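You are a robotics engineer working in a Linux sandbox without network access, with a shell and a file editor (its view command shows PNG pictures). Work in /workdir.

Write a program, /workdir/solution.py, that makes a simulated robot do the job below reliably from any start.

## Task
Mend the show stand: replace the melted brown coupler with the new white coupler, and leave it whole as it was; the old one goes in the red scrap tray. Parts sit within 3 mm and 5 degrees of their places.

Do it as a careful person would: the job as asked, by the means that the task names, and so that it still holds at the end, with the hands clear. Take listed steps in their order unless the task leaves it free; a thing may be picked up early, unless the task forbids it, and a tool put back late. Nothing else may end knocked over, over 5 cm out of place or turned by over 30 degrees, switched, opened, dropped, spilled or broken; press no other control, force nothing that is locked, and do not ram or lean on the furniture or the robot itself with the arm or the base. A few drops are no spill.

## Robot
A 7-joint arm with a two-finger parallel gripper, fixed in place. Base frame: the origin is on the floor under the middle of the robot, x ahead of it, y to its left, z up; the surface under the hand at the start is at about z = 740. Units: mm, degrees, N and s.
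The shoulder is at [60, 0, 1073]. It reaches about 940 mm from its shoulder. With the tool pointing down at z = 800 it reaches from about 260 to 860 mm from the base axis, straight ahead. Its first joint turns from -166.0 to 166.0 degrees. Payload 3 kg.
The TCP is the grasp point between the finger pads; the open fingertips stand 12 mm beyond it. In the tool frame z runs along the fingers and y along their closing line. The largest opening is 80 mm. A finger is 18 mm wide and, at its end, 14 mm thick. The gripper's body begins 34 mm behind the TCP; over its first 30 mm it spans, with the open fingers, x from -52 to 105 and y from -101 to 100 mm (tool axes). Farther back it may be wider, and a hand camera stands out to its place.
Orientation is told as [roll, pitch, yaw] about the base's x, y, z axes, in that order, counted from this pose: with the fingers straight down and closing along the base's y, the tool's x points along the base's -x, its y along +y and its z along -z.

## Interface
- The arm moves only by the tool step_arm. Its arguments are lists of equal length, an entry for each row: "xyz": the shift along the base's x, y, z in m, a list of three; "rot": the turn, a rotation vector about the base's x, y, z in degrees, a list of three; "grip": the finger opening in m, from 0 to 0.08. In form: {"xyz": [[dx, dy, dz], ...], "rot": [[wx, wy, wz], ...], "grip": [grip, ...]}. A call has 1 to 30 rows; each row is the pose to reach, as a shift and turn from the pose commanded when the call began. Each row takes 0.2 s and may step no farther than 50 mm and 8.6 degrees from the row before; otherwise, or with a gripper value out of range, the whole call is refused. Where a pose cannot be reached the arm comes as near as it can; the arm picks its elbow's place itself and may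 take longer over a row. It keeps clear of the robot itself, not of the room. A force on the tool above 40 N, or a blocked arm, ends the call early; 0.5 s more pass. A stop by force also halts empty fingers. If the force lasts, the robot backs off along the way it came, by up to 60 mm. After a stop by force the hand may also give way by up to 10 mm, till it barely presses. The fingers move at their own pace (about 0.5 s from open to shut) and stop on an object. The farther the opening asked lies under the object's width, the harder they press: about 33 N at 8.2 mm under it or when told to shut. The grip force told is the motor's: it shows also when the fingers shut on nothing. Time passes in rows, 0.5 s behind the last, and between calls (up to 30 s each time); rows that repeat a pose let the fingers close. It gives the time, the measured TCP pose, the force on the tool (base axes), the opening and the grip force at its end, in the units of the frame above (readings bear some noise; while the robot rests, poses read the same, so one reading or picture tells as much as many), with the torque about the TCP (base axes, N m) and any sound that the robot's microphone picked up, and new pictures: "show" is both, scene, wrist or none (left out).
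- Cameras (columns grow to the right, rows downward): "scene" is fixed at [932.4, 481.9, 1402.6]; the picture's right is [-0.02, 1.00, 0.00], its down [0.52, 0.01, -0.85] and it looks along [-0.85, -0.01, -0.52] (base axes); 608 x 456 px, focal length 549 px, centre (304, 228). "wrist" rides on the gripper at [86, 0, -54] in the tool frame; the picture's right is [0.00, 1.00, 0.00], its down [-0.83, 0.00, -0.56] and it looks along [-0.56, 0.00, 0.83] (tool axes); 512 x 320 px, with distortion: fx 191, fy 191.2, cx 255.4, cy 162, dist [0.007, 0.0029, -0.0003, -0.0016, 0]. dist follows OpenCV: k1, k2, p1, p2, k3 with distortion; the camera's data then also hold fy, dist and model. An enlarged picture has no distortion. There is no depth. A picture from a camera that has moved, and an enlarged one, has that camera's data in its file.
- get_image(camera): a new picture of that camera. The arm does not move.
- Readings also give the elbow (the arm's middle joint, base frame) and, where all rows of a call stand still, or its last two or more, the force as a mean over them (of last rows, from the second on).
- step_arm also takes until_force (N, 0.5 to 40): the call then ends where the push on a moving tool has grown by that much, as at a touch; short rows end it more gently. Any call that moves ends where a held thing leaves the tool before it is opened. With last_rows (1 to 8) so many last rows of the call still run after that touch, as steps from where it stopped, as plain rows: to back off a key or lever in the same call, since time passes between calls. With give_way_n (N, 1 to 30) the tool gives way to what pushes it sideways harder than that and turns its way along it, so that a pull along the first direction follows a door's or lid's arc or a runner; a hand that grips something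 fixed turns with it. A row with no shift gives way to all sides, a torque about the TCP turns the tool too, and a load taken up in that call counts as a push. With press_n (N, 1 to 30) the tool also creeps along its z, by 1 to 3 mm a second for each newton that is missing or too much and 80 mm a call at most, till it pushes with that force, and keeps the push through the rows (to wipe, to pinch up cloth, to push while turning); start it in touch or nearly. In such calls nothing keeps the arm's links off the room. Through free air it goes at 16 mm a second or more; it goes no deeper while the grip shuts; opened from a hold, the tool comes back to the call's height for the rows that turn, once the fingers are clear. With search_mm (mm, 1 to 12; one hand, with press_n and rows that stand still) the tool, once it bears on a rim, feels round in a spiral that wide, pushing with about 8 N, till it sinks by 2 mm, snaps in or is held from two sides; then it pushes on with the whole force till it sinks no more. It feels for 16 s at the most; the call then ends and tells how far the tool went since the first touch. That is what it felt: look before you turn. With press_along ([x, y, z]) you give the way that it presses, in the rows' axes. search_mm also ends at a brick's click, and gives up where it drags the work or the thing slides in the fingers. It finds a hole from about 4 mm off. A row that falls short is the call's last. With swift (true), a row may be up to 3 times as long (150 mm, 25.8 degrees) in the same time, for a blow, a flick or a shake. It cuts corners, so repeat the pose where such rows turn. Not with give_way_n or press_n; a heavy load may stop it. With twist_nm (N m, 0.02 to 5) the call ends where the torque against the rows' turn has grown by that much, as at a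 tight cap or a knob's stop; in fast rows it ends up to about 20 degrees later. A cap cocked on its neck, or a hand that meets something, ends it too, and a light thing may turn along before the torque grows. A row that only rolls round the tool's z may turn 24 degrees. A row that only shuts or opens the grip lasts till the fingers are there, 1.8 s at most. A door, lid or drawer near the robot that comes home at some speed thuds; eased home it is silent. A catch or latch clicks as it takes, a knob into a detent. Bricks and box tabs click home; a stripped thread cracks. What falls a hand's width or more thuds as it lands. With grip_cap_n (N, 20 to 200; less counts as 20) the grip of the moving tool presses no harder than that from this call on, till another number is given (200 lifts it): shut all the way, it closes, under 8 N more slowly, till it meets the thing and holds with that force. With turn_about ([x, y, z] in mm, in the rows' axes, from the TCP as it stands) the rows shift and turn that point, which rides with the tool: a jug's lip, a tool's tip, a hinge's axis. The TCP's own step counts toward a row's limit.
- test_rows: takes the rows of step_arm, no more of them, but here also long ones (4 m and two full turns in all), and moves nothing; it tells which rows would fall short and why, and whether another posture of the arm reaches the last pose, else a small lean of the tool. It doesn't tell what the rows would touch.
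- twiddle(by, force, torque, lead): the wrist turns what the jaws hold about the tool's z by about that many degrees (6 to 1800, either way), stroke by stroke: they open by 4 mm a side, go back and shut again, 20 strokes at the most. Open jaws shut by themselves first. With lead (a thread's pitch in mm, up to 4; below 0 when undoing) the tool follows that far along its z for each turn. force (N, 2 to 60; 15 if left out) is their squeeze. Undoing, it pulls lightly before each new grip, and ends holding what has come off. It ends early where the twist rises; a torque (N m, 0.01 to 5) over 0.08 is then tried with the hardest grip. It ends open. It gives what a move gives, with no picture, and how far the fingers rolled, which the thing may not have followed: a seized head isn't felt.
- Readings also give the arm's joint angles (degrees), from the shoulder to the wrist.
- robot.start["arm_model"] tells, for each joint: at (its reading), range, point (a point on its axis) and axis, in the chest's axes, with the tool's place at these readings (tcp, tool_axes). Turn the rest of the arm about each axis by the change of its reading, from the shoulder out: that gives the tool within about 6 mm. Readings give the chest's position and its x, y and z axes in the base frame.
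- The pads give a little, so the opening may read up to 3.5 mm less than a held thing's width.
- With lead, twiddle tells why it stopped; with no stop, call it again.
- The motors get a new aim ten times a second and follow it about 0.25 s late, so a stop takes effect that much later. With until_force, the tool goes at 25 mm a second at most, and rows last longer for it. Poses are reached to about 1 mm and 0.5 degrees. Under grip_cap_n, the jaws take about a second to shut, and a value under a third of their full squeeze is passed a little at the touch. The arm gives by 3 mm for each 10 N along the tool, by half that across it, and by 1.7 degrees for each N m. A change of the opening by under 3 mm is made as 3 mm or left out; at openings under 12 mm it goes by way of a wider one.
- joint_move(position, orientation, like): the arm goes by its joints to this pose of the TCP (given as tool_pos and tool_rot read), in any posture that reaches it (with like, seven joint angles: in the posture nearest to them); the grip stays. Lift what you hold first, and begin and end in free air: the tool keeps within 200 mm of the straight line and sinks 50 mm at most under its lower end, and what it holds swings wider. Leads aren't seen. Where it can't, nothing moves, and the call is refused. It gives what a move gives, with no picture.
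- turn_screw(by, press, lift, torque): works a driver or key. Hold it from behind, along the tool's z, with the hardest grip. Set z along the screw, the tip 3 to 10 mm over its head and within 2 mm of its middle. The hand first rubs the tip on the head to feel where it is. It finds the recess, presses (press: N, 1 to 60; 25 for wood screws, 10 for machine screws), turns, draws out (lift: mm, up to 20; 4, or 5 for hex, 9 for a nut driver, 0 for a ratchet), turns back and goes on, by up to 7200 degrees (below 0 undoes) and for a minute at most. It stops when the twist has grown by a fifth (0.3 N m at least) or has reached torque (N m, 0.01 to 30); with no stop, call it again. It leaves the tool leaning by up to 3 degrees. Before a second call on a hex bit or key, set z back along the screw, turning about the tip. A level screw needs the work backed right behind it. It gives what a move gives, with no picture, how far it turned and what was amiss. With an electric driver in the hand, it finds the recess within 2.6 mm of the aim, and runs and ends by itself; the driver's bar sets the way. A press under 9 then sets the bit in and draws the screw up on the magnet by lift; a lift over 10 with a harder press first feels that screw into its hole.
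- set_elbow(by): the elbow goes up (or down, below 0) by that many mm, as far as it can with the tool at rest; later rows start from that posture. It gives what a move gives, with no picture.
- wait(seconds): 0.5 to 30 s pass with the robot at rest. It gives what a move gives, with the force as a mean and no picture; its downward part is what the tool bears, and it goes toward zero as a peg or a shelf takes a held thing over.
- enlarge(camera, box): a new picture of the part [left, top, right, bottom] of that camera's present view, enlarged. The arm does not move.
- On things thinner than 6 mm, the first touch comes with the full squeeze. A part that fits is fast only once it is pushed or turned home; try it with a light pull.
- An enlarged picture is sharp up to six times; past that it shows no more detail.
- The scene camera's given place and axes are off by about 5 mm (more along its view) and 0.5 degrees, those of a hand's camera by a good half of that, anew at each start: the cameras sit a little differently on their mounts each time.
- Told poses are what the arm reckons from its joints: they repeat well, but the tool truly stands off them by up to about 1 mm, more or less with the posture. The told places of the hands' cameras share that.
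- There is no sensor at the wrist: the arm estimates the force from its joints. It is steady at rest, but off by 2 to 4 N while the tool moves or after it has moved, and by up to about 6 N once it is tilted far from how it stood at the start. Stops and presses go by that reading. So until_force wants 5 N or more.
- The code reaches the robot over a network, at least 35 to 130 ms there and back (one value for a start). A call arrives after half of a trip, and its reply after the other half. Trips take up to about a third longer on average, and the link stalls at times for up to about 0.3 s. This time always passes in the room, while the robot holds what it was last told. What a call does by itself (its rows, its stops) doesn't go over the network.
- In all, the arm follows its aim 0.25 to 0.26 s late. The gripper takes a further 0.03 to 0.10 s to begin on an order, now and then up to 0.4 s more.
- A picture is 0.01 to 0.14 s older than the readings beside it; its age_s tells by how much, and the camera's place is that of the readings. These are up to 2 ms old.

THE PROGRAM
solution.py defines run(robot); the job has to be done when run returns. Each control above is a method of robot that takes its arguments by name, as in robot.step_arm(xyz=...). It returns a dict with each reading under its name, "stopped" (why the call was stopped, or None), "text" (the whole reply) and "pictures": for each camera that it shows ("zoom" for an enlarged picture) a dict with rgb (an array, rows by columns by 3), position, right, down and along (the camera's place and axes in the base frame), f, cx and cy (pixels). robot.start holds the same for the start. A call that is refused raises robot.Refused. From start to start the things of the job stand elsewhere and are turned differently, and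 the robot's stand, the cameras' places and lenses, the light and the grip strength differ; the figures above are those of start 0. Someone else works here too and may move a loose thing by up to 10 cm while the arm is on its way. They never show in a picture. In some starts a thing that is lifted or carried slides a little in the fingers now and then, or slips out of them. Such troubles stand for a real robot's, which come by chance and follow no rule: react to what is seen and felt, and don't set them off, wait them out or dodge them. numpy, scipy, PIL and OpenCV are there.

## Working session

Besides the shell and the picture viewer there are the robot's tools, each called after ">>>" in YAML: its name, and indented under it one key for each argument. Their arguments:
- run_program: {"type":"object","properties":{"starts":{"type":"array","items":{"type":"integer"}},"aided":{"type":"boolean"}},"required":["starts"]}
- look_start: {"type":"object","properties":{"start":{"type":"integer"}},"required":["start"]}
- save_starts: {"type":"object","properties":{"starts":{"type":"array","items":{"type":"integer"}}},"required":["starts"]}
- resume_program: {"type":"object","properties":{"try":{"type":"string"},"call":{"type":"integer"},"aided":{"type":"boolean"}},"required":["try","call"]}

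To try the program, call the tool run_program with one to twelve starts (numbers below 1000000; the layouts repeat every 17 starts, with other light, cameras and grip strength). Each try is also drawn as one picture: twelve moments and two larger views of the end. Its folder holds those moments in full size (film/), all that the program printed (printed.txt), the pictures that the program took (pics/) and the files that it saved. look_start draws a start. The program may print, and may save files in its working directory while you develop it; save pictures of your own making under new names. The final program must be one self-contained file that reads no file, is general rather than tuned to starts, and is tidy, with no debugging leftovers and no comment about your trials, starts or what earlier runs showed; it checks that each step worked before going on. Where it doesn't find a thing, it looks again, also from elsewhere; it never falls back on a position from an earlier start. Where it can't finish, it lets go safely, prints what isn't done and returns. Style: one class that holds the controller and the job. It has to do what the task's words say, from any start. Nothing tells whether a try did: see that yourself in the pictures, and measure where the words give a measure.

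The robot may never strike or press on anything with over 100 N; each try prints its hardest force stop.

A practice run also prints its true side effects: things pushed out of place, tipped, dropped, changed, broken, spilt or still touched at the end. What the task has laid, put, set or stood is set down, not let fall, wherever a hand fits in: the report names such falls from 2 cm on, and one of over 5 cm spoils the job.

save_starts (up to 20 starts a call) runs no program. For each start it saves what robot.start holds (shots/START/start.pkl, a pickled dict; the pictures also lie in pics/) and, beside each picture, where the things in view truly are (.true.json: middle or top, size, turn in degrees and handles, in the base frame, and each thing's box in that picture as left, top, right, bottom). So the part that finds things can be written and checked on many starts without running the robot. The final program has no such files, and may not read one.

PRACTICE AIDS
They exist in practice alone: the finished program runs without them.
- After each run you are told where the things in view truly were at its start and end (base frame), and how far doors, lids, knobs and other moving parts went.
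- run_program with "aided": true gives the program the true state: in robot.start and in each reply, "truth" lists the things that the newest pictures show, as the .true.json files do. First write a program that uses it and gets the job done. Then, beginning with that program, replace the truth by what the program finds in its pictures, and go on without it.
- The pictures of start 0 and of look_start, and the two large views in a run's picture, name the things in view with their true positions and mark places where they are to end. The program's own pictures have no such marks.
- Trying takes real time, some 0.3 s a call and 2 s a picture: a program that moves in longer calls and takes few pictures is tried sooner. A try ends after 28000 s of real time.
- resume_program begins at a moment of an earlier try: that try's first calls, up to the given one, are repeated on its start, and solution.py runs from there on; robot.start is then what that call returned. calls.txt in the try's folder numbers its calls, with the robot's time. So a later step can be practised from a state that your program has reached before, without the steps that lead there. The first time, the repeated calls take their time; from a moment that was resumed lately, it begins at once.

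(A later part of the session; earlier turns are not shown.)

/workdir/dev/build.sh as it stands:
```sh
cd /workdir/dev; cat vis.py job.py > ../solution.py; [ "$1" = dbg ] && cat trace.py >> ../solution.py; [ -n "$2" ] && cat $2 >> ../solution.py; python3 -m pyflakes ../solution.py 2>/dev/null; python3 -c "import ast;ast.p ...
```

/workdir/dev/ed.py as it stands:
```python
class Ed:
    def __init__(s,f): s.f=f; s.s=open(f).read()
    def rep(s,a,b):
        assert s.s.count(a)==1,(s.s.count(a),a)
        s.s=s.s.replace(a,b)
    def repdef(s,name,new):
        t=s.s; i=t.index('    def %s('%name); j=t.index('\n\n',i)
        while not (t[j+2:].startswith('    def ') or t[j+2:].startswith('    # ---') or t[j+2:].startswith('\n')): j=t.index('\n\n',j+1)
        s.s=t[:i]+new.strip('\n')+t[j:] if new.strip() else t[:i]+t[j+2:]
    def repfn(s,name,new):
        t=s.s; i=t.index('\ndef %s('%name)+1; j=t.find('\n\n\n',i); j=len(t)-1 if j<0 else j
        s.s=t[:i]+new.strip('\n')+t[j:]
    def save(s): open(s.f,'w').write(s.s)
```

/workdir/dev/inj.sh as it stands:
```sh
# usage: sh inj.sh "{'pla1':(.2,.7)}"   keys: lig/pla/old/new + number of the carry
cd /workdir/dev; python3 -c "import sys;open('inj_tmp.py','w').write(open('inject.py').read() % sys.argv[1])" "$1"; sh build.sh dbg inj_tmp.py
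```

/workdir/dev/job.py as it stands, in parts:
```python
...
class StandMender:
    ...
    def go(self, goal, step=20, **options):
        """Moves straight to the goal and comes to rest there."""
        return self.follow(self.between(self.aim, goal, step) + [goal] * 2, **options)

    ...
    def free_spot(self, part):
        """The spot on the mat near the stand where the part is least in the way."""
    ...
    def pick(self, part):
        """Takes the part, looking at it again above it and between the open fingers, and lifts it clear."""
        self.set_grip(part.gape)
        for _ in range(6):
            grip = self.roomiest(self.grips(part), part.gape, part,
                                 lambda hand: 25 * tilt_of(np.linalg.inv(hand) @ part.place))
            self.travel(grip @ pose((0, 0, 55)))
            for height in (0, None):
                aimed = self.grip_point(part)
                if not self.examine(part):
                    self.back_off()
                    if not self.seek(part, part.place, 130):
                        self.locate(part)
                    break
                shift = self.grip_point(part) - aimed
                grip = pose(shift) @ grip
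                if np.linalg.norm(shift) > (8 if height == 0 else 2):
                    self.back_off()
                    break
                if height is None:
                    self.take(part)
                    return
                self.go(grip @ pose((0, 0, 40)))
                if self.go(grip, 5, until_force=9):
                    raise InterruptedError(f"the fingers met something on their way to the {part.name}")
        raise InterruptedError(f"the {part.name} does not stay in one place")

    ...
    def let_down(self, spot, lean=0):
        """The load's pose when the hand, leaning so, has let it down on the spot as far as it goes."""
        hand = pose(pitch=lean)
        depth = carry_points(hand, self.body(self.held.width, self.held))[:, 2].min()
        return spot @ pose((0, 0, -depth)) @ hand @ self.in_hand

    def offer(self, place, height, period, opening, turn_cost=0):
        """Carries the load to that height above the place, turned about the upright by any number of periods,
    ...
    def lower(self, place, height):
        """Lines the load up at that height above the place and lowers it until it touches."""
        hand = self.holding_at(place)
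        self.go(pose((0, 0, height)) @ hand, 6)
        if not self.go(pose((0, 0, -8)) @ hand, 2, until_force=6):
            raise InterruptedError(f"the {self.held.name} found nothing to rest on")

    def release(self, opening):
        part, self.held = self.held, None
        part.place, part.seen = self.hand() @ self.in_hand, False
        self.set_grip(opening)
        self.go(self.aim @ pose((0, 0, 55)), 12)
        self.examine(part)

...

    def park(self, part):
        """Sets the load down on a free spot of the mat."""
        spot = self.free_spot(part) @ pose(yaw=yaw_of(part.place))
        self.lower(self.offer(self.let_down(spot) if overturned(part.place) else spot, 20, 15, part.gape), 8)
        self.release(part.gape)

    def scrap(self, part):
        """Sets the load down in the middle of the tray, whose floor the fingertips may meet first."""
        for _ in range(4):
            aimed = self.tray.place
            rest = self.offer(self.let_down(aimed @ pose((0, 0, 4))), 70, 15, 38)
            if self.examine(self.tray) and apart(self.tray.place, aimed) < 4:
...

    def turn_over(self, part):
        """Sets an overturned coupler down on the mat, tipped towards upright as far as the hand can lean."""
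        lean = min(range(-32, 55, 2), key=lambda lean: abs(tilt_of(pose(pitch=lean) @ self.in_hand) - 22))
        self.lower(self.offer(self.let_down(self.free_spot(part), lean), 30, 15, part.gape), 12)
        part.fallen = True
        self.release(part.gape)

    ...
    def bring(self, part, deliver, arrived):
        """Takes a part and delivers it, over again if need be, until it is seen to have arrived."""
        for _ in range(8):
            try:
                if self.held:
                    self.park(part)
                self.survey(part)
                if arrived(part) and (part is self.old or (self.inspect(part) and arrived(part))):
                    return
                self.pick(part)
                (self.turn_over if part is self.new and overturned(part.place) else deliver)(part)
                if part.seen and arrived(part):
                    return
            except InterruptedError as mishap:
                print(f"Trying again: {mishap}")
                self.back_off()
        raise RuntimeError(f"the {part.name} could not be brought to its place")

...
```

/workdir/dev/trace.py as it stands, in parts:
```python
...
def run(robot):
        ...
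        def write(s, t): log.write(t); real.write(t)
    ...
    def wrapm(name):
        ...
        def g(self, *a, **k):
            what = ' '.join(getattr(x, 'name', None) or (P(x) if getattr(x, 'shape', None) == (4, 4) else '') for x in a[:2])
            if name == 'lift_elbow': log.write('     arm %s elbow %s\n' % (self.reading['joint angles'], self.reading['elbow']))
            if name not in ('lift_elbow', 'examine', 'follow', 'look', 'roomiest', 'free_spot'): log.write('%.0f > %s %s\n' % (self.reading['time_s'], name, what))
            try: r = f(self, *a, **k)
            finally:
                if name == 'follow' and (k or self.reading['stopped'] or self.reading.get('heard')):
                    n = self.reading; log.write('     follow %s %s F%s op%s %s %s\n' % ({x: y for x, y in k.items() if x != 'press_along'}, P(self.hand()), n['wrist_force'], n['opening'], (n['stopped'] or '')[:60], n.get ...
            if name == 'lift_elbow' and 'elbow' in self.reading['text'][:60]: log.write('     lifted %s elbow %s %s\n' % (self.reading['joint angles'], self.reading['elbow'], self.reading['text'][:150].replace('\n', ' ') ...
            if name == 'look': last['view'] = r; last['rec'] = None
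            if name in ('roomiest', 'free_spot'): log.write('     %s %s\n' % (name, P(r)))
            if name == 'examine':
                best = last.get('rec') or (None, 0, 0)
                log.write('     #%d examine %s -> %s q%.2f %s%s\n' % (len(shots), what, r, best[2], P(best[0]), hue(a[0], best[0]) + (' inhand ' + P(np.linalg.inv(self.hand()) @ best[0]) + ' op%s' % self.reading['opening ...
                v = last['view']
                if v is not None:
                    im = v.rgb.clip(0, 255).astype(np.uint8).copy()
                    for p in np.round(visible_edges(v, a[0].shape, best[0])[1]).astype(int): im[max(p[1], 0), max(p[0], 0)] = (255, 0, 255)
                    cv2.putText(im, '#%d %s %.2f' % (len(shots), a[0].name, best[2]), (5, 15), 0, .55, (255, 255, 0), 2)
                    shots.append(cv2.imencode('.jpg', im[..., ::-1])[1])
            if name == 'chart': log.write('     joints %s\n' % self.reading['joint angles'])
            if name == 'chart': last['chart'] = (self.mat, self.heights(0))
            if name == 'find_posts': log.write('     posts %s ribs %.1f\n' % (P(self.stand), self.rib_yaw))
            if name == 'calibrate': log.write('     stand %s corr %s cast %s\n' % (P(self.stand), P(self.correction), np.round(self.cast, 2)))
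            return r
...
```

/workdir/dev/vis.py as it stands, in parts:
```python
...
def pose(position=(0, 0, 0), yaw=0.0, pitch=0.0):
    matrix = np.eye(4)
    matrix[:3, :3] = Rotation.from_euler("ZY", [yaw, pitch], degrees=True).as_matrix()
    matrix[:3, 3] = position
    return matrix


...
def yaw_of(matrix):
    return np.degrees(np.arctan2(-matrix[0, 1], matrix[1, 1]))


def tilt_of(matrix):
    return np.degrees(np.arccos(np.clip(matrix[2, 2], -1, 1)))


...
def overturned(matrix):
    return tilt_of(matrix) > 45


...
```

```bash
cd /workdir/runs; grep -v "^  File\|^    [a-z~]" 038_start3/log.txt | sed -n '/TRUTH dropped/,$p' | grep -vE "examine (scrap|light|platter|old)|> (survey|chart)|joints" | cut -c1-200 | tail -75
```

```text
     #62 examine new coupler -> True q0.57 [339.8 623.8 776.0 y-23 t85.8] hue -0.28 -0.27 -0.22 inhand [-4.5 -0.0 -6.0 y137 t117.6] op26.7
     free_spot [300.3 690.5 740.0 y-0 t0.0]
240 > offer [299.7 690.4 753.9 y-173 t85.7] 
     roomiest [299.3 690.9 761.4 y120 t32.0]
     arm [65.0, 49.2, 5.0, 91.9, 50.4, 28.0, -95.4] elbow [176.9, 268.0, 1217.0]
     #63 examine new coupler -> True q0.45 [299.8 690.5 783.7 y-52 t85.7] hue -0.28 -0.27 -0.22 inhand [-4.6 -0.2 -6.2 y134 t117.6] op26.7
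243 > lower [299.7 690.4 753.9 y-53 t85.7] 
     follow {'until_force': 6} [299.2 690.6 761.6 y120 t31.8] F[-2.7, -1.2, -0.7] op26.7 stopped in row 9: the force on the tool changed by as much a 
248 > release 
     #64 examine new coupler -> True q0.72 [291.2 698.6 754.3 y-60 t92.2]
TRUTH turned [([295.0, 691.0, 754.0], 90)] believed 92 [291.2 698.6 754.3]
     arm [105.4, 22.0, -24.2, 86.8, 6.9, 97.9, -4.8] elbow [42.1, 191.0, 1338.0]
     #68 examine new coupler -> True q0.78 [291.2 696.2 755.9 y-61 t88.9]
259 > pick new coupler
     roomiest [295.8 687.9 763.2 y119 t32.0]
     arm [64.0, 43.6, 4.4, 98.7, 54.2, 27.3, -99.1] elbow [176.1, 251.9, 1244.8]
     #70 examine new coupler -> True q0.71 [291.1 698.4 754.4 y-59 t92.5]
     follow {'until_force': 9} [295.9 690.6 761.2 y119 t32.2] F[-0.6, 0.3, -1.4] op42.1  
     #71 examine new coupler -> True q0.77 [291.0 699.0 754.0 y-61 t87.1]
269 > take new coupler
     #72 examine new coupler -> True q0.74 [291.5 698.9 776.0 y-63 t87.0] hue -0.26 -0.25 -0.22 inhand [4.2 -0.6 -11.1 y177 t54.8] op27.0
     free_spot [305.3 640.5 740.0 y-0 t0.0]
274 > offer [303.0 639.8 748.9 y176 t22.8] 
     roomiest [303.0 642.2 760.5 y75 t32.0]
     arm [76.7, 81.5, -24.4, 26.8, 20.0, 105.0, -9.7] elbow [168.1, 307.0, 1045.0]
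     #73 examine new coupler -> True q0.85 [302.1 638.1 779.5 y-108 t26.5] hue -0.20 -0.19 -0.16 inhand [3.9 -0.1 -9.9 y178 t57.8] op27.0
279 > lower [303.0 639.8 748.9 y-109 t22.8] 
Trying again: a pose was out of reach
280 > back_off 
     #74 examine new coupler -> True q0.86 [301.9 637.8 792.8 y-108 t26.4] hue -0.20 -0.19 -0.15 inhand [4.0 -0.2 -9.9 y178 t57.8] op27.0
     free_spot [305.3 640.5 740.0 y-0 t0.0]
281 > offer [305.3 640.5 740.0 y-108 t0.0] 
     roomiest [300.1 637.0 748.6 y-149 t57.8]
     arm [104.8, 54.1, -35.8, 101.7, -104.0, 19.4, -20.9] elbow [31.0, 297.8, 1203.9]
     #75 examine new coupler -> True q0.81 [305.5 640.5 759.9 y27 t0.4] hue -0.21 -0.20 -0.15 inhand [3.9 -0.3 -9.9 y178 t57.8] op27.0
291 > lower [305.3 640.5 740.0 y27 t0.0] 
     follow {'until_force': 6} [300.5 637.4 759.9 y-149 t57.1] F[-1.8, -0.9, 0.4] op27.0 stopped in row 2: the force on the tool changed by as much a 
294 > release 
     #76 examine new coupler -> False q0.10 [305.7 640.7 751.2 y28 t0.7]
     arm [86.5, 21.3, -1.4, 85.6, 1.0, 98.8, 0.3] elbow [73.8, 191.0, 1337.0]
     #80 examine new coupler -> False q0.24 [297.0 642.2 751.2 y118 t0.7]
304 > seek new coupler [110.3 640.5 740.0 y91 t0.0]
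     #81 examine new coupler [296.3 643.5 740.0 y27 t0.0] -> True q0.78 [295.7 641.6 740.1 y27 t1.0]
     arm [74.7, 42.2, -5.5, 94.1, 5.2, 44.7, -18.1] elbow [140.0, 260.9, 1252.0]
     #83 examine new coupler -> True q0.76 [295.6 641.7 740.1 y28 t1.0]
TRUTH end [([295.0, 641.0, 747.0], 0)] believed 1 [295.6 641.7 740.1]
     arm [87.4, 21.3, -2.3, 85.7, 0.7, 98.8, 0.0] elbow [72.1, 191.0, 1337.7]
     #87 examine new coupler -> True q0.77 [295.7 641.4 740.1 y27 t1.0]
318 > pick new coupler
     roomiest [295.5 641.2 753.8 y100 t0.0]
     arm [73.2, 43.6, -3.7, 94.0, 3.0, 43.3, -31.8] elbow [145.2, 264.0, 1245.0]
     #89 examine new coupler -> True q0.75 [295.4 642.0 739.9 y28 t0.7]
     follow {'until_force': 9} [295.0 642.1 753.5 y100 t1.0] F[-0.3, 0.0, -0.5] op42.1  
     #90 examine new coupler -> True q0.73 [295.1 642.2 739.9 y28 t0.7]
326 > take new coupler
     #91 examine new coupler -> True q0.66 [295.3 642.2 753.5 y27 t0.7] hue -0.24 -0.22 -0.19 inhand [0.4 -0.2 -13.7 y-73 t1.6] op26.7
     free_spot [305.3 640.5 740.0 y-0 t0.0]
330 > offer [305.3 640.5 740.0 y27 t0.0] 
     roomiest [305.0 640.0 753.7 y85 t0.0]
     arm [73.7, 48.2, -5.2, 91.9, 5.6, 41.0, -19.0] elbow [149.1, 275.9, 1221.7]
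     #92 examine new coupler -> True q0.64 [305.3 640.1 760.3 y12 t0.7] hue -0.26 -0.22 -0.20 inhand [0.3 -0.3 -13.7 y-73 t1.6] op26.7
332 > lower [305.3 640.5 740.0 y12 t0.0] 
     follow {'until_force': 6} [304.9 640.9 753.6 y85 t0.8] F[0.1, 0.1, -1.2] op26.7 stopped in row 7: the force on the tool changed by as much a 
336 > release 
     #93 examine new coupler -> True q0.68 [305.1 640.7 739.9 y13 t0.8]
339 > pick new coupler
     roomiest [305.0 640.5 755.1 y115 t20.0]
     arm [53.8, 40.2, 13.9, 107.3, 18.5, 21.7, -68.0] elbow [201.0, 226.0, 1262.1]
     #94 examine new coupler -> True q0.66 [304.9 641.0 739.9 y13 t0.8]
     follow {'until_force': 9} [305.1 641.2 755.8 y115 t20.1] F[-1.1, 0.4, 0.8] op41.6 stopped in row 11: the force on the tool changed by as much  
Traceback (most recent call last):
InterruptedError: the fingers met something on their way to the new coupler
```

```bash
cd /workdir/runs; grep -B14 -A6 "out of reach" 038_start10/log.txt | cut -c1-200; grep -h lifted 038_*/log.txt | cut -c1-260 | head; for d in 038_*; do sed '/TRUTH dropped/q' $d/log.txt | grep " arm " | cut -c1-120; done
```

```text
     roomiest [342.5 662.5 756.8 y126 t32.0]
     arm [32.6, 51.2, 32.6, 98.5, 13.1, 26.1, -84.8] elbow [280.0, 194.1, 1217.1]
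     #49 examine new coupler -> True q0.71 [333.3 669.4 754.1 y-67 t93.8]
     follow {'until_force': 9} [339.2 662.0 761.4 y126 t32.0] F[0.6, -0.6, 0.6] op42.0  
     #50 examine new coupler -> True q0.71 [333.2 669.8 753.8 y-55 t89.4]
205 > take new coupler
     #51 examine new coupler -> True q0.71 [333.4 670.0 775.7 y-55 t89.4] hue -0.26 -0.25 -0.20 inhand [4.5 -0.3 -11.3 y151 t57.4] op26.4
     free_spot [354.4 599.8 740.0 y-0 t0.0]
210 > offer [351.5 599.5 748.7 y137 t21.4] 
     roomiest [353.4 601.8 760.5 y45 t36.0]
     arm [67.4, 76.1, -17.8, 36.6, 25.3, 104.5, 10.8] elbow [207.9, 291.1, 1073.0]
     #52 examine new coupler -> True q0.75 [351.2 599.3 780.3 y-178 t22.6] hue -0.16 -0.15 -0.07 inhand [3.3 -0.1 -9.6 y153 t58.7] op26.4
216 > lower [351.5 599.5 748.7 y-178 t21.4] 
     follow {'until_force': 6} [354.4 599.5 772.2 y44 t36.6] F[0.1, 1.4, -1.4] op26.4  
Trying again: a pose was out of reach
220 > back_off 
     #53 examine new coupler -> True q0.76 [351.9 596.5 777.3 y-179 t22.0] hue -0.16 -0.15 -0.08 inhand [3.1 -0.0 -9.9 y153 t58.7] op26.4
     free_spot [354.4 599.8 740.0 y-0 t0.0]
222 > offer [354.4 599.8 740.0 y-179 t0.0] 
     roomiest [361.1 598.1 747.8 y-14 t58.7]
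     arm [32.2, 69.1, 27.7, 68.8, 25.4, 76.8, 50.9] elbow [311.1, 204.0, 1117.0]
     arm [81.4, 21.6, -0.2, 85.1, 0.1, 98.2, 0.5] elbow [89.2, 190.8, 1336.0]
     arm [82.5, 25.7, -1.5, 103.7, 0.8, 50.9, -0.1] elbow [89.9, 208.9, 1322.1]
     arm [100.3, 31.3, -1.7, 115.6, 1.9, 33.2, 31.6] elbow [20.1, 231.1, 1300.1]
     arm [84.8, 21.7, -4.3, 85.0, 1.2, 98.4, -0.3] elbow [84.0, 192.0, 1335.9]
     arm [84.6, 30.9, -3.7, 105.0, 2.8, 44.3, -1.0] elbow [87.2, 231.0, 1302.0]
     arm [88.7, 20.6, -1.4, 143.6, 1.9, 15.8, 5.1] elbow [65.8, 188.0, 1340.1]
     arm [83.8, 31.5, -2.9, 105.2, 2.3, 43.4, -0.7] elbow [90.0, 234.0, 1299.0]
     arm [81.9, 21.6, -0.9, 85.1, 0.4, 98.2, 0.4] elbow [88.8, 191.1, 1336.0]
     arm [84.1, 33.8, -3.1, 105.0, 2.3, 41.2, -0.7] elbow [90.1, 243.1, 1290.1]
     arm [82.0, 48.8, -14.9, 83.4, 14.1, 49.8, 45.9] elbow [120.9, 284.9, 1221.1]
     arm [82.7, 21.3, -1.8, 85.5, 0.2, 97.9, 0.1] elbow [87.1, 190.0, 1336.8]
     arm [66.4, 35.4, 0.5, 109.6, -0.5, 34.7, -43.2] elbow [159.1, 230.1, 1282.9]
     arm [71.6, 30.2, -5.4, 127.7, 6.8, 22.4, -20.0] elbow [139.8, 216.0, 1305.0]
     arm [49.5, 24.9, 18.9, 141.7, 29.9, -5.8, -45.6] elbow [172.0, 172.0, 1327.0]
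     arm [68.2, 46.6, -18.3, 99.5, 51.5, 85.6, 22.1] elbow [189.0, 253.9, 1233.1]
     arm [73.8, 12.1, 7.4, 99.0, -1.5, 93.8, 0.6] elbow [90.0, 143.0, 1365.0]
     arm [76.3, 18.2, 4.4, 115.7, -2.2, 46.2, 1.2] elbow [96.1, 173.0, 1348.1]
     arm [97.6, 40.5, -0.8, 98.4, 0.5, 41.3, 60.6] elbow [26.1, 265.9, 1259.9]
     arm [75.6, 12.0, 5.3, 99.0, -0.7, 93.8, 0.8] elbow [89.1, 142.9, 1364.9]
     arm [77.0, 23.8, 3.3, 116.8, -2.1, 39.6, 1.4] elbow [100.9, 199.0, 1329.0]
     arm [81.4, 16.1, 3.9, 152.7, -5.6, 11.4, 10.2] elbow [79.0, 166.0, 1353.9]
     arm [75.9, 24.7, 4.6, 116.9, -3.0, 38.5, 2.1] elbow [103.9, 202.0, 1326.1]
     arm [73.6, 12.2, 7.5, 98.7, -1.3, 94.0, 1.0] elbow [91.1, 144.3, 1365.0]
     arm [75.3, 27.0, 5.1, 117.1, -3.9, 35.6, 2.4] elbow [108.1, 212.1, 1317.0]
     arm [69.3, 19.7, -8.2, 134.8, 5.9, 26.1, 26.9] elbow [136.0, 167.1, 1343.0]
     arm [73.8, 12.3, 7.4, 98.7, -1.4, 94.3, 1.0] elbow [91.1, 144.0, 1364.1]
     arm [67.9, 38.7, -2.0, 103.2, 2.3, 38.4, -0.9] elbow [160.9, 242.0, 1268.0]
     arm [65.8, 53.4, 1.8, 81.8, -1.8, 44.8, -11.8] elbow [182.1, 277.1, 1195.0]
     arm [43.9, 48.3, 22.6, 94.9, 3.0, 31.1, -69.8] elbow [244.9, 222.2, 1226.0]
     arm [50.8, 52.5, 9.1, 89.0, 66.8, 50.9, 50.1] elbow [240.0, 241.1, 1201.0]
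     arm [81.5, 20.9, 4.8, 86.3, -1.2, 98.0, 1.5] elbow [81.0, 188.0, 1339.1]
     arm [80.2, 24.9, 5.8, 105.2, -3.0, 50.2, 2.4] elbow [87.2, 205.8, 1325.1]
     arm [95.0, 50.2, 6.9, 80.7, -6.6, 49.5, 18.7] elbow [24.0, 293.0, 1212.1]
     arm [80.5, 20.9, 6.2, 86.4, -1.8, 98.0, 1.8] elbow [82.9, 187.8, 1339.0]
     arm [81.2, 30.2, 4.7, 106.2, -3.6, 43.9, 2.6] elbow [89.1, 228.0, 1305.1]
     arm [88.8, 20.7, 3.5, 143.3, -4.6, 16.2, 11.3] elbow [59.2, 189.0, 1339.0]
     arm [82.7, 31.0, 3.0, 106.0, -2.5, 43.1, 1.9] elbow [84.9, 232.0, 1301.2]
     arm [80.7, 20.7, 5.8, 86.6, -1.3, 97.7, 1.6] elbow [82.1, 187.0, 1340.0]
     arm [82.9, 33.1, 2.7, 106.3, -2.3, 40.6, 1.9] elbow [86.0, 240.0, 1293.1]
     arm [63.5, 20.4, 2.3, 133.2, -1.8, 26.3, -29.7] elbow [141.1, 169.0, 1339.9]
     arm [78.4, 20.8, 8.7, 86.6, -2.4, 97.8, 2.0] elbow [86.2, 187.1, 1340.0]
     arm [67.1, 49.8, 3.9, 82.9, -4.3, 47.5, -12.3] elbow [169.0, 272.9, 1214.0]
     arm [62.0, 48.2, 4.0, 91.9, -5.0, 40.1, -16.4] elbow [191.0, 259.1, 1221.9]
     arm [39.7, 43.0, 24.0, 106.6, 2.8, 22.3, -61.4] elbow [247.0, 199.0, 1253.0]
     arm [88.2, 53.3, -11.5, 87.5, -53.0, 61.0, -48.4] elbow [86.1, 301.1, 1197.1]
```

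```bash
cd /workdir/dev
python3 - <<'E'
from ed import Ed
j=Ed('job.py')
j.repdef('turn_over','')
j.repdef('park','''
    def park(self, part):
        """Sets the load down on a free spot of the mat, if overturned then tipped towards upright."""
        spot = self.free_spot(part) @ pose(yaw=yaw_of(part.place))
        if overturned(self.in_hand):
            lean = min(range(-32, 55, 2), key=lambda lean: abs(tilt_of(pose(pitch=lean) @ self.in_hand) - 22))
            spot = self.let_down(self.free_spot(part), lean)
        self.lower(self.offer(spot, 20, 15, part.gape), 8)
        part.fallen = overturned(self.in_hand)
        self.release(part.gape)
''')
j.rep("(self.turn_over if part is self.new and overturned(part.place) else deliver)(part)","(self.park if part is self.new and overturned(self.in_hand) else deliver)(part)")
j.rep("if self.go(grip, 5, until_force=9):","if self.go(grip, 5, until_force=9) and self.aim[2, 3] > grip[2, 3] + 2:")
j.save()
t=Ed('trace.py')
t.rep("if name == 'lift_elbow' and 'elbow' in self.reading['text'][:60]:","if name == 'lift_elbow' and self.reading is not before:")
t.rep("            try: r = f(self","            before = self.reading\n            try: r = f(self")
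t.rep("if name == 'lift_elbow': log.write('     arm","if name == 'lift_elbow' and abs(self.reading['joint angles'][2]) > 30: log.write('     arm")
t.save()
E
sh inj.sh "{'old1':(.05,.9),'new1':(.2,1),'pla1':(.05,.9),'pla3':(.3,1)}"
```

```text
1183 ../solution.py
```

>>> run_program:
  starts: [231,232,233,234,235,236,237,238,239,240]

```text
start 231: the program ran to its end; ended at 506 s after 465 calls; force stops 0; side effects: none; picture: runs/039_start231/film.png
truly, at the start (base frame, mm): new white coupler middle [325.0, 595.0, 747.0], turned -147.0 degrees; teal platter middle [160.0, 590.0, 814.0], turned 0.0 degrees; model lighthouse middle [160.0, 590.0, 866.0], turned 0.0 degrees; scrap tray top [311.0, 446.0, 744.0], turned -91.0 degrees; red scrap tray middle [311.0, 446.0, 755.0], turned -91.0 degrees; show stand leaflet middle [163.0, 846.0, 873.0], turned 0.0 degrees
truly, at the end (base frame, mm): 
INJECTED drop of platter [130.4, 515.3, 848.3]
Trying again: the platter slipped out of the fingers
INJECTED drop of old coupler [186.1, 565.8, 827.5]
Trying again: the old coupler slipped out of the fingers
INJECTED drop of new coupler [160.4, 589.6, 823.6]
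Trying again: the new coupler slipped out of the fingers
Trying again: the new coupler slipped out of the fingers
Trying again: the new coupler slipped out of the fingers
INJECTED drop of platter [161.0, 589.2, 846.2]
Trying again: the platter slipped out of the fingers
The stand is mended.

start 232: the program ran to its end; ended at 260 s after 302 calls; force stops 0; side effects: none; picture: runs/039_start232/film.png
truly, at the start (base frame, mm): new white coupler middle [311.0, 438.0, 747.0], turned -75.0 degrees; teal platter middle [160.0, 640.0, 814.0], turned 0.0 degrees; model lighthouse middle [160.0, 640.0, 866.0], turned 0.0 degrees; scrap tray top [372.0, 648.0, 744.0], turned -82.0 degrees
truly, at the end (base frame, mm): new white coupler middle [194.0, 594.0, 787.0], turned -113.0 degrees; teal platter middle [85.0, 460.0, 757.0], turned 0.0 degrees; model lighthouse middle [-20.0, 715.0, 784.0], turned -45.0 degrees; melted brown coupler middle [374.0, 654.0, 751.0], turned -41.0 degrees; scrap tray top [373.0, 648.0, 744.0], turned -82.0 degrees; red scrap tray middle [373.0, 648.0, 755.0], turned -82.0 degrees; show stand leaflet middle [194.0, 919.0, 873.0], turned -11.0 degrees
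INJECTED drop of platter [142.5, 599.2, 848.6]
Trying again: the platter slipped out of the fingers
INJECTED drop of old coupler [206.8, 642.4, 827.4]
Trying again: the old coupler slipped out of the fingers
INJECTED drop of new coupler [167.5, 631.4, 829.0]
Trying again: the new coupler slipped out of the fingers
Trying again: the hand cannot get at the place of the new coupler
Trying again: the hand cannot get at the place of the new coupler
Trying again: the hand cannot get at the place of the new coupler
Trying again: the hand cannot get at the place of the new coupler
Trying again: the hand cannot get at the place of the new coupler
Trying again: the hand cannot get at the place of the new coupler
Trying again: the hand cannot get at the place of the new coupler
Stopped: the new coupler could not be brought to its place. Not done: push the new coupler on, put the platter back, put the lighthouse back, check the tray.

start 233: the program ran to its end; ended at 366 s after 327 calls; force stops 0; side effects: none; picture: runs/039_start233/film.png
truly, at the start (base frame, mm): new white coupler middle [185.0, 479.0, 747.0], turned 40.0 degrees; teal platter middle [110.0, 640.0, 814.0], turned 0.0 degrees; model lighthouse middle [110.0, 640.0, 866.0], turned 0.0 degrees; scrap tray top [339.0, 617.0, 744.0], turned -59.0 degrees
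truly, at the end (base frame, mm): teal platter middle [110.0, 641.0, 814.0], turned 4.0 degrees; model lighthouse middle [109.0, 641.0, 866.0], turned 0.0 degrees; melted brown coupler middle [339.0, 617.0, 751.0], turned 114.0 degrees; scrap tray top [339.0, 617.0, 744.0], turned -59.0 degrees; red scrap tray middle [339.0, 617.0, 755.0], turned -59.0 degrees; show stand leaflet middle [190.0, 900.0, 873.0], turned -9.0 degrees
INJECTED drop of platter [48.2, 491.4, 839.7]
Trying again: the platter slipped out of the fingers
INJECTED drop of old coupler [178.8, 633.1, 827.0]
Trying again: the old coupler slipped out of the fingers
INJECTED drop of new coupler [109.4, 639.8, 828.4]
Trying again: the new coupler slipped out of the fingers
INJECTED drop of platter [68.7, 540.0, 849.2]
Trying again: the platter slipped out of the fingers
The stand is mended.

start 234: the program ran to its end; ended at 354 s after 306 calls; force stops 0; side effects: none; picture: runs/039_start234/film.png
truly, at the start (base frame, mm): new white coupler middle [289.0, 728.0, 747.0], turned -15.0 degrees; teal platter middle [160.0, 690.0, 814.0], turned 0.0 degrees; model lighthouse middle [160.0, 690.0, 866.0], turned 0.0 degrees; scrap tray top [411.0, 631.0, 744.0], turned 132.0 degrees
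truly, at the end (base frame, mm): teal platter middle [160.0, 690.0, 814.0], turned -22.0 degrees; model lighthouse middle [161.0, 691.0, 866.0], turned 0.0 degrees; melted brown coupler middle [413.0, 647.0, 751.0], turned -177.0 degrees; scrap tray top [411.0, 631.0, 744.0], turned 132.0 degrees; show stand leaflet middle [177.0, 922.0, 873.0], turned 1.0 degrees; red scrap tray middle [411.0, 631.0, 755.0], turned 132.0 degrees
INJECTED drop of platter [125.0, 605.2, 850.0]
Trying again: the platter slipped out of the fingers
INJECTED drop of old coupler [411.1, 630.2, 826.3]
Trying again: the old coupler slipped out of the fingers
INJECTED drop of new coupler [159.7, 689.2, 823.9]
Trying again: the new coupler slipped out of the fingers
INJECTED drop of platter [160.1, 689.8, 846.0]
Trying again: the platter slipped out of the fingers
The stand is mended.

start 235: the program ran to its end; ended at 402 s after 339 calls; force stops 0; side effects: none; picture: runs/039_start235/film.png
truly, at the start (base frame, mm): new white coupler middle [148.0, 521.0, 747.0], turned -10.0 degrees; teal platter middle [60.0, 690.0, 814.0], turned 0.0 degrees; model lighthouse middle [60.0, 690.0, 866.0], turned 0.0 degrees; scrap tray top [312.0, 587.0, 744.0], turned -104.0 degrees
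truly, at the end (base frame, mm): teal platter middle [61.0, 691.0, 814.0], turned 28.0 degrees; model lighthouse middle [60.0, 691.0, 866.0], turned 0.0 degrees; melted brown coupler middle [320.0, 579.0, 758.0], turned 91.0 degrees; scrap tray top [312.0, 587.0, 744.0], turned -104.0 degrees; show stand leaflet middle [90.0, 953.0, 873.0], turned -1.0 degrees; red scrap tray middle [312.0, 587.0, 755.0], turned -104.0 degrees
INJECTED drop of platter [12.6, 574.3, 839.7]
Trying again: the platter slipped out of the fingers
INJECTED drop of old coupler [171.7, 645.2, 825.9]
Trying again: the old coupler slipped out of the fingers
INJECTED drop of new coupler [61.6, 690.7, 824.1]
Trying again: the new coupler slipped out of the fingers
INJECTED drop of platter [28.5, 610.7, 849.3]
Trying again: the platter slipped out of the fingers
The stand is mended.

start 236: the program ran to its end; ended at 343 s after 350 calls; force stops 1, the hardest at 78 N; side effects: none; picture: runs/039_start236/film.png
truly, at the start (base frame, mm): new white coupler middle [183.0, 419.0, 747.0], turned -50.0 degrees; teal platter middle [10.0, 590.0, 814.0], turned 0.0 degrees; model lighthouse middle [10.0, 590.0, 866.0], turned 0.0 degrees; scrap tray top [195.0, 612.0, 744.0], turned 0.0 degrees; black plug middle [364.0, 533.0, 746.0], turned 0.0 degrees; black plug middle [406.0, 533.0, 746.0], turned 0.0 degrees; yellow plug middle [449.0, 533.0, 746.0], turned 0.0 degrees; yellow plug middle [491.0, 533.0, 746.0], turned 0.0 degrees; black lead middle [385.0, 645.0, 743.0]
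truly, at the end (base frame, mm): 
INJECTED drop of platter [-56.9, 431.5, 815.6]
Trying again: the platter slipped out of the fingers
INJECTED drop of old coupler [160.4, 609.2, 826.1]
Trying again: the old coupler slipped out of the fingers
Trying again: stopped in row 26: the force on the tool passed its limit at 78 N (the readings are from after the stop); the commanded pose is now the measured one
Trying again: the fingers met something on their way to the old coupler
Trying again: the fingers met something on their way to the old coupler
Trying again: the fingers met something on their way to the old coupler
INJECTED drop of new coupler [9.6, 590.4, 824.1]
Trying again: the new coupler slipped out of the fingers
Trying again: the hand cannot get at the place of the new coupler
Trying again: the hand cannot get at the place of the new coupler
Trying again: the hand cannot get at the place of the new coupler
Trying again: the hand cannot get at the place of the new coupler
Trying again: the hand cannot get at the place of the new coupler
Trying again: the hand cannot get at the place of the new coupler
Trying again: the hand cannot get at the place of the new coupler
Stopped: the new coupler could not be brought to its place. Not done: push the new coupler on, put the platter back, put the lighthouse back, check the tray.

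start 237: the program ran to its end; ended at 346 s after 312 calls; force stops 0; side effects: none; picture: runs/039_start237/film.png
truly, at the start (base frame, mm): new white coupler middle [228.0, 526.0, 747.0], turned -94.0 degrees; teal platter middle [110.0, 590.0, 814.0], turned 0.0 degrees; model lighthouse middle [110.0, 590.0, 866.0], turned 0.0 degrees; scrap tray top [295.0, 612.0, 744.0], turned 0.0 degrees; black plug middle [464.0, 533.0, 746.0], turned 0.0 degrees; black plug middle [506.0, 533.0, 746.0], turned 0.0 degrees
truly, at the end (base frame, mm): teal platter middle [110.0, 590.0, 814.0], turned 0.0 degrees; model lighthouse middle [110.0, 589.0, 866.0], turned 0.0 degrees; melted brown coupler middle [296.0, 613.0, 751.0], turned 18.0 degrees; scrap tray top [295.0, 612.0, 744.0], turned 0.0 degrees; red scrap tray middle [295.0, 612.0, 755.0], turned 0.0 degrees; show stand leaflet middle [153.0, 861.0, 873.0], turned -15.0 degrees
INJECTED drop of platter [57.6, 462.9, 839.9]
Trying again: the platter slipped out of the fingers
INJECTED drop of old coupler [226.3, 603.7, 827.4]
Trying again: the old coupler slipped out of the fingers
INJECTED drop of new coupler [155.7, 565.6, 829.5]
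Trying again: the new coupler slipped out of the fingers
INJECTED drop of platter [68.4, 490.3, 849.5]
Trying again: the platter slipped out of the fingers
The stand is mended.

start 238: the program ran to its end; ended at 409 s after 333 calls; force stops 0; side effects: none; picture: runs/039_start238/film.png
truly, at the start (base frame, mm): new white coupler middle [242.0, 380.0, 747.0], turned 79.0 degrees; teal platter middle [110.0, 590.0, 814.0], turned 0.0 degrees; model lighthouse middle [110.0, 590.0, 866.0], turned 0.0 degrees; scrap tray top [328.0, 573.0, 744.0], turned -99.0 degrees
truly, at the end (base frame, mm): teal platter middle [110.0, 590.0, 814.0], turned 0.0 degrees; model lighthouse middle [109.0, 590.0, 866.0], turned 0.0 degrees; melted brown coupler middle [329.0, 573.0, 751.0], turned 94.0 degrees; scrap tray top [329.0, 574.0, 744.0], turned -99.0 degrees; red scrap tray middle [329.0, 574.0, 755.0], turned -99.0 degrees; show stand leaflet middle [138.0, 866.0, 873.0], turned 15.0 degrees
INJECTED drop of platter [35.3, 412.2, 785.9]
INJECTED drop of old coupler [294.1, 575.9, 826.0]
Trying again: the old coupler slipped out of the fingers
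INJECTED drop of new coupler [111.2, 590.3, 823.9]
Trying again: the new coupler slipped out of the fingers
The stand is mended.

start 239: the program ran to its end; ended at 372 s after 324 calls; force stops 0; side effects: none; picture: runs/039_start239/film.png
truly, at the start (base frame, mm): new white coupler middle [307.0, 577.0, 747.0], turned 119.0 degrees; teal platter middle [160.0, 640.0, 814.0], turned 0.0 degrees; model lighthouse middle [160.0, 640.0, 866.0], turned 0.0 degrees; scrap tray top [306.0, 676.0, 744.0], turned -88.0 degrees
truly, at the end (base frame, mm): teal platter middle [160.0, 641.0, 814.0], turned 2.0 degrees; model lighthouse middle [160.0, 640.0, 866.0], turned 0.0 degrees; melted brown coupler middle [304.0, 676.0, 751.0], turned -51.0 degrees; scrap tray top [306.0, 676.0, 744.0], turned -88.0 degrees; red scrap tray middle [306.0, 676.0, 755.0], turned -88.0 degrees; show stand leaflet middle [184.0, 884.0, 873.0], turned 10.0 degrees
INJECTED drop of platter [141.8, 598.3, 849.5]
Trying again: the platter slipped out of the fingers
INJECTED drop of old coupler [238.2, 660.2, 827.0]
Trying again: the old coupler slipped out of the fingers
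INJECTED drop of new coupler [169.8, 635.4, 828.8]
Trying again: the new coupler slipped out of the fingers
INJECTED drop of platter [122.2, 550.0, 849.5]
Trying again: the platter slipped out of the fingers
The stand is mended.

start 240: the program ran to its end; ended at 330 s after 287 calls; force stops 0; side effects: none; picture: runs/039_start240/film.png
truly, at the start (base frame, mm): new white coupler middle [269.0, 576.0, 747.0], turned -133.0 degrees; teal platter middle [160.0, 690.0, 814.0], turned 0.0 degrees; model lighthouse middle [160.0, 690.0, 866.0], turned 0.0 degrees; scrap tray top [345.0, 712.0, 744.0], turned 0.0 degrees
truly, at the end (base frame, mm): teal platter middle [161.0, 690.0, 814.0], turned 20.0 degrees; model lighthouse middle [161.0, 690.0, 866.0], turned 0.0 degrees; melted brown coupler middle [348.0, 712.0, 751.0], turned 107.0 degrees; scrap tray top [346.0, 716.0, 744.0], turned -2.0 degrees; red scrap tray middle [346.0, 716.0, 755.0], turned -2.0 degrees; show stand leaflet middle [215.0, 971.0, 873.0], turned -13.0 degrees
INJECTED drop of platter [133.9, 627.7, 849.8]
Trying again: the platter slipped out of the fingers
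INJECTED drop of old coupler [322.8, 710.3, 825.8]
Trying again: the old coupler slipped out of the fingers
INJECTED drop of new coupler [199.5, 649.9, 828.2]
Trying again: the new coupler slipped out of the fingers
INJECTED drop of platter [160.6, 690.0, 845.6]
The stand is mended.
```

```bash
cd /workdir/runs; sed -n '/INJECTED drop of new/,$p' 039_start232/log.txt | cut -c1-190 | head -50; echo ======; sed -n '/INJECTED drop of old/,$p' 039_start236/log.txt | grep -vE "examine (light|platter)|> (survey|chart)|joints" | cut -c1-190 | head -110
```

```text
INJECTED drop of new coupler [167.5, 631.4, 829.0]
209 > lose 
Trying again: the new coupler slipped out of the fingers
211 > back_off 
213 > survey new coupler
     #58 examine lighthouse -> True q0.83 [-20.2 715.0 739.7 y36 t0.1]
     #59 examine platter -> True q0.83 [85.8 461.2 743.5 y81 t1.1]
     #60 examine old coupler -> True q0.74 [373.3 654.2 744.1 y-42 t0.5]
     #61 examine new coupler -> False q0.18 [168.3 643.4 793.8 y-135 t90.0]
217 > seek new coupler [160.2 640.5 740.0 y90 t0.0]
     #62 examine new coupler [220.2 973.5 740.0 y2 t0.0] -> False q0.35 [218.0 969.6 754.7 y165 t90.0]
     #63 examine new coupler [340.2 808.5 740.0 y2 t0.0] -> False q0.23 [334.4 805.8 753.7 y-120 t90.0]
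     #64 examine new coupler [397.2 841.5 740.0 y2 t0.0] -> True q0.59 [412.0 842.1 755.2 y94 t98.2]
     #65 examine scrap tray -> True q0.75 [373.2 649.1 740.0 y98 t0.0]
223 > chart 
     joints [82.7, 21.6, -2.0, 85.1, 0.6, 98.0, -0.4]
223 > pick new coupler
Trying again: the hand cannot get at the place of the new coupler
224 > back_off 
224 > survey new coupler
     #66 examine lighthouse -> True q0.82 [-20.4 715.2 739.7 y36 t0.1]
     #67 examine platter -> True q0.82 [85.6 461.1 743.5 y81 t1.1]
     #68 examine old coupler -> True q0.75 [373.2 654.1 744.1 y-42 t0.5]
     #69 examine new coupler -> True q0.65 [410.5 839.9 758.7 y158 t100.0]
     #70 examine scrap tray -> True q0.79 [373.0 648.9 740.0 y98 t0.0]
228 > chart 
     joints [82.7, 22.1, -2.0, 84.4, 0.7, 98.6, -0.4]
228 > pick new coupler
Trying again: the hand cannot get at the place of the new coupler
229 > back_off 
229 > survey new coupler
     #71 examine lighthouse -> True q0.83 [-20.6 715.1 739.7 y36 t0.1]
     #72 examine platter -> True q0.82 [85.5 461.2 743.5 y81 t1.1]
     #73 examine old coupler -> True q0.78 [373.0 654.3 744.1 y-42 t0.5]
     #74 examine new coupler -> True q0.67 [411.9 843.5 758.5 y158 t100.0]
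     #75 examine scrap tray -> True q0.76 [372.7 649.2 740.0 y98 t0.0]
234 > chart 
     joints [82.7, 22.0, -1.9, 84.6, 0.5, 98.6, -0.8]
234 > pick new coupler
Trying again: the hand cannot get at the place of the new coupler
235 > back_off 
235 > survey new coupler
     #76 examine lighthouse -> True q0.83 [-20.8 715.4 739.7 y36 t0.1]
     #77 examine platter -> True q0.80 [85.3 461.3 743.5 y81 t1.1]
     #78 examine old coupler -> True q0.78 [373.1 654.5 744.1 y-41 t0.5]
     #79 examine new coupler -> True q0.71 [410.8 842.7 761.7 y158 t100.0]
     #80 examine scrap tray -> True q0.72 [372.8 649.5 740.0 y98 t0.0]
240 > chart 
     joints [82.7, 21.6, -1.9, 85.2, 0.5, 97.9, -0.3]
240 > pick new coupler
======
INJECTED drop of old coupler [160.4, 609.2, 826.1]
119 > lose 
Trying again: the old coupler slipped out of the fingers
121 > back_off 
     #31 examine old coupler -> False q0.21 [153.7 597.9 754.1 y15 t90.0]
126 > seek old coupler [9.4 590.6 740.0 y92 t0.0]
     #32 examine old coupler [-209.6 704.6 740.0 y-5 t0.0] -> False q0.00 [-210.0 704.7 740.0 y-4 t0.0]
     #33 examine old coupler [243.4 590.6 740.0 y-5 t0.0] -> False q0.37 [243.0 595.2 754.7 y165 t90.0]
     #34 examine old coupler [159.4 587.6 740.0 y-5 t0.0] -> False q0.39 [163.9 592.8 756.1 y-92 t91.8]
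     #35 examine old coupler [-203.6 701.6 740.0 y-5 t0.0] -> False q0.00 [-203.6 701.6 740.0 y-5 t0.0]
     #36 examine old coupler [96.4 701.6 740.0 y-5 t0.0] -> True q0.71 [85.8 696.8 752.9 y13 t90.3]
     #37 examine new coupler -> True q0.65 [182.8 420.4 740.0 y73 t0.0]
     #38 examine scrap tray -> True q0.60 [195.2 613.8 740.0 y-180 t0.0]
135 > pick old coupler
     roomiest [95.1 699.0 760.1 y-167 t32.0]
     follow {} [123.2 706.8 868.4 y-166 t32.1] F[0.5, -1.2, -0.9] op42.0 stopped in row 26: the force on the tool passed its limit at 
Trying again: stopped in row 26: the force on the tool passed its limit at 78 N (the readings are from after the stop); the commanded pose is now the measured one
142 > back_off 
     #41 examine old coupler -> True q0.73 [85.9 696.6 752.8 y13 t90.3]
     #42 examine new coupler -> True q0.57 [182.8 420.5 740.0 y73 t0.0]
     #43 examine scrap tray -> True q0.58 [195.2 613.9 740.0 y-180 t0.0]
154 > pick old coupler
     roomiest [90.8 697.7 761.3 y13 t0.0]
     #44 examine old coupler -> True q0.69 [86.2 695.5 753.7 y12 t90.4]
     follow {'until_force': 9} [91.2 697.0 796.9 y13 t0.5] F[1.1, 0.0, -1.0] op42.0 stopped in row 3: the force on the tool changed by as much a 
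Trying again: the fingers met something on their way to the old coupler
163 > back_off 
     #47 examine old coupler -> True q0.77 [85.6 695.6 754.1 y12 t90.3]
     #48 examine new coupler -> True q0.62 [182.7 420.2 740.0 y74 t0.0]
     #49 examine scrap tray -> True q0.58 [195.0 613.5 740.0 y-180 t0.0]
174 > pick old coupler
     roomiest [94.8 697.6 761.3 y-168 t32.0]
     #50 examine old coupler -> True q0.70 [85.6 695.5 754.5 y12 t90.3]
     follow {'until_force': 9} [109.7 701.4 785.2 y-168 t31.7] F[-0.9, -2.0, -0.8] op42.0 stopped in row 5: the force on the tool changed by as much a 
Trying again: the fingers met something on their way to the old coupler
184 > back_off 
     #53 examine old coupler -> True q0.78 [85.9 696.6 752.9 y13 t89.9]
     #54 examine new coupler -> True q0.58 [182.9 420.7 740.0 y74 t0.0]
     #55 examine scrap tray -> False q0.47 [195.2 613.8 740.0 y-180 t0.0]
193 > seek scrap tray [9.4 590.6 740.0 y92 t0.0]
     #56 examine scrap tray [198.4 611.6 740.0 y-180 t0.0] -> True q0.55 [195.2 613.8 740.0 y-180 t0.0]
197 > pick old coupler
     roomiest [95.2 698.8 760.2 y-167 t32.0]
     #57 examine old coupler -> True q0.71 [94.9 697.5 754.3 y-169 t90.3]
     follow {'until_force': 9} [103.7 700.1 777.0 y-167 t32.0] F[-1.0, -2.3, -2.5] op42.0 stopped in row 7: the force on the tool changed by as much a 
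Trying again: the fingers met something on their way to the old coupler
208 > back_off 
     #60 examine old coupler -> True q0.78 [86.3 696.6 752.2 y13 t90.1]
     #61 examine new coupler -> True q0.67 [182.9 420.3 740.0 y74 t0.0]
     #62 examine scrap tray -> True q0.63 [195.4 613.5 740.0 y-180 t0.0]
220 > pick old coupler
     roomiest [91.1 697.7 760.7 y13 t0.0]
     #63 examine old coupler -> True q0.67 [86.5 695.5 753.3 y-167 t90.1]
     follow {'until_force': 9} [91.1 696.7 761.4 y13 t0.4] F[-0.6, -1.3, 0.6] op42.0  
     #64 examine old coupler -> True q0.78 [86.7 695.9 753.9 y-168 t90.3]
230 > take old coupler
     #65 examine old coupler -> True q0.74 [87.0 695.6 775.6 y-168 t90.6] hue -0.84 -0.77 -0.21 inhand [-4.0 0.2 -7.9 y179 t91.0] op26.4
235 > offer [199.4 613.3 758.1 y-1 t91.0] 
     roomiest [199.6 617.3 766.1 y90 t0.0]
     #66 examine old coupler -> True q0.69 [199.7 613.2 827.5 y-91 t90.9] hue -0.99 -0.91 -0.25 inhand [-4.0 -0.0 -8.5 y179 t91.0] op26.4
     #67 examine scrap tray -> True q0.65 [195.4 612.8 740.0 y-180 t0.0]
240 > lower [199.4 613.3 758.1 y-91 t91.0] 
     follow {'until_force': 6} [199.3 617.5 765.2 y90 t3.2] F[0.3, -1.1, 1.7] op26.4 stopped in row 20: the force on the tool changed by as much  
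249 > release 
     #68 examine old coupler -> True q0.61 [199.8 612.6 757.8 y-91 t91.2]
252 > bring new coupler 
     #71 examine old coupler -> True q0.73 [199.8 612.5 757.8 y-91 t89.1]
     #72 examine new coupler -> True q0.61 [182.9 420.3 740.0 y74 t0.0]
     #73 examine scrap tray -> True q0.57 [195.6 614.4 740.0 y-180 t0.0]
260 > pick new coupler
     roomiest [182.9 420.3 753.7 y95 t0.0]
     #74 examine new coupler -> True q0.68 [182.8 420.2 740.0 y71 t0.0]
     follow {'until_force': 9} [183.2 420.4 753.9 y95 t0.3] F[0.0, 0.1, 0.6] op42.0  
     #75 examine new coupler -> True q0.60 [182.8 420.3 740.0 y70 t0.0]
268 > take new coupler
     #76 examine new coupler -> True q0.55 [182.6 420.2 753.5 y71 t0.0] hue -0.17 -0.15 -0.11 inhand [0.4 -0.1 -13.9 y-24 t0.3] op27.2
271 > push_on new coupler
271 > offer [9.4 590.6 786.0 y-1 t0.0] 
     roomiest [9.7 590.3 799.9 y143 t0.0]
INJECTED drop of new coupler [9.6, 590.4, 824.1]
281 > lose 
Trying again: the new coupler slipped out of the fingers
283 > back_off 
     #79 examine old coupler -> True q0.72 [199.9 612.5 756.6 y-91 t89.1]
     #80 examine new coupler -> False q0.20 [16.0 596.6 793.9 y-120 t90.0]
289 > seek new coupler [9.4 590.6 740.0 y92 t0.0]
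     #81 examine new coupler [219.4 803.6 740.0 y119 t0.0] -> False q0.26 [215.7 798.7 752.7 y-30 t90.0]
     #82 examine new coupler [282.4 815.6 740.0 y119 t0.0] -> False q0.27 [292.3 818.6 750.8 y135 t90.0]
     #83 examine new coupler [-185.6 242.6 740.0 y119 t0.0] -> True q0.58 [-187.4 241.4 752.5 y-41 t89.9]
     #84 examine scrap tray -> True q0.57 [195.3 614.1 740.0 y-180 t0.0]
296 > pick new coupler
Trying again: the hand cannot get at the place of the new coupler
297 > back_off 
     #87 examine old coupler -> True q0.73 [199.9 612.5 757.2 y-91 t89.1]
     #88 examine new coupler -> True q0.60 [-188.1 240.8 750.6 y139 t89.8]
     #89 examine scrap tray -> True q0.58 [195.3 614.2 740.0 y-180 t0.0]
302 > pick new coupler
Trying again: the hand cannot get at the place of the new coupler
304 > back_off 
     #92 examine old coupler -> True q0.70 [200.1 612.5 757.2 y-91 t89.1]
     #93 examine new coupler -> False q0.51 [-189.0 239.8 749.5 y139 t89.8]
306 > seek new coupler [9.4 590.6 740.0 y92 t0.0]
     #94 examine new coupler [273.4 812.6 740.0 y139 t0.0] -> False q0.34 [270.1 800.9 754.2 y113 t89.1]
     #95 examine new coupler [-185.6 242.6 740.0 y139 t0.0] -> True q0.58 [-185.7 243.1 751.4 y-41 t89.8]
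     #96 examine scrap tray -> True q0.55 [195.6 614.3 740.0 y-180 t0.0]
312 > pick new coupler
Trying again: the hand cannot get at the place of the new coupler
314 > back_off 
     #99 examine old coupler -> True q0.76 [200.2 612.5 757.3 y-91 t89.1]
     #100 examine new coupler -> True q0.53 [-185.8 242.9 751.4 y138 t89.8]
```

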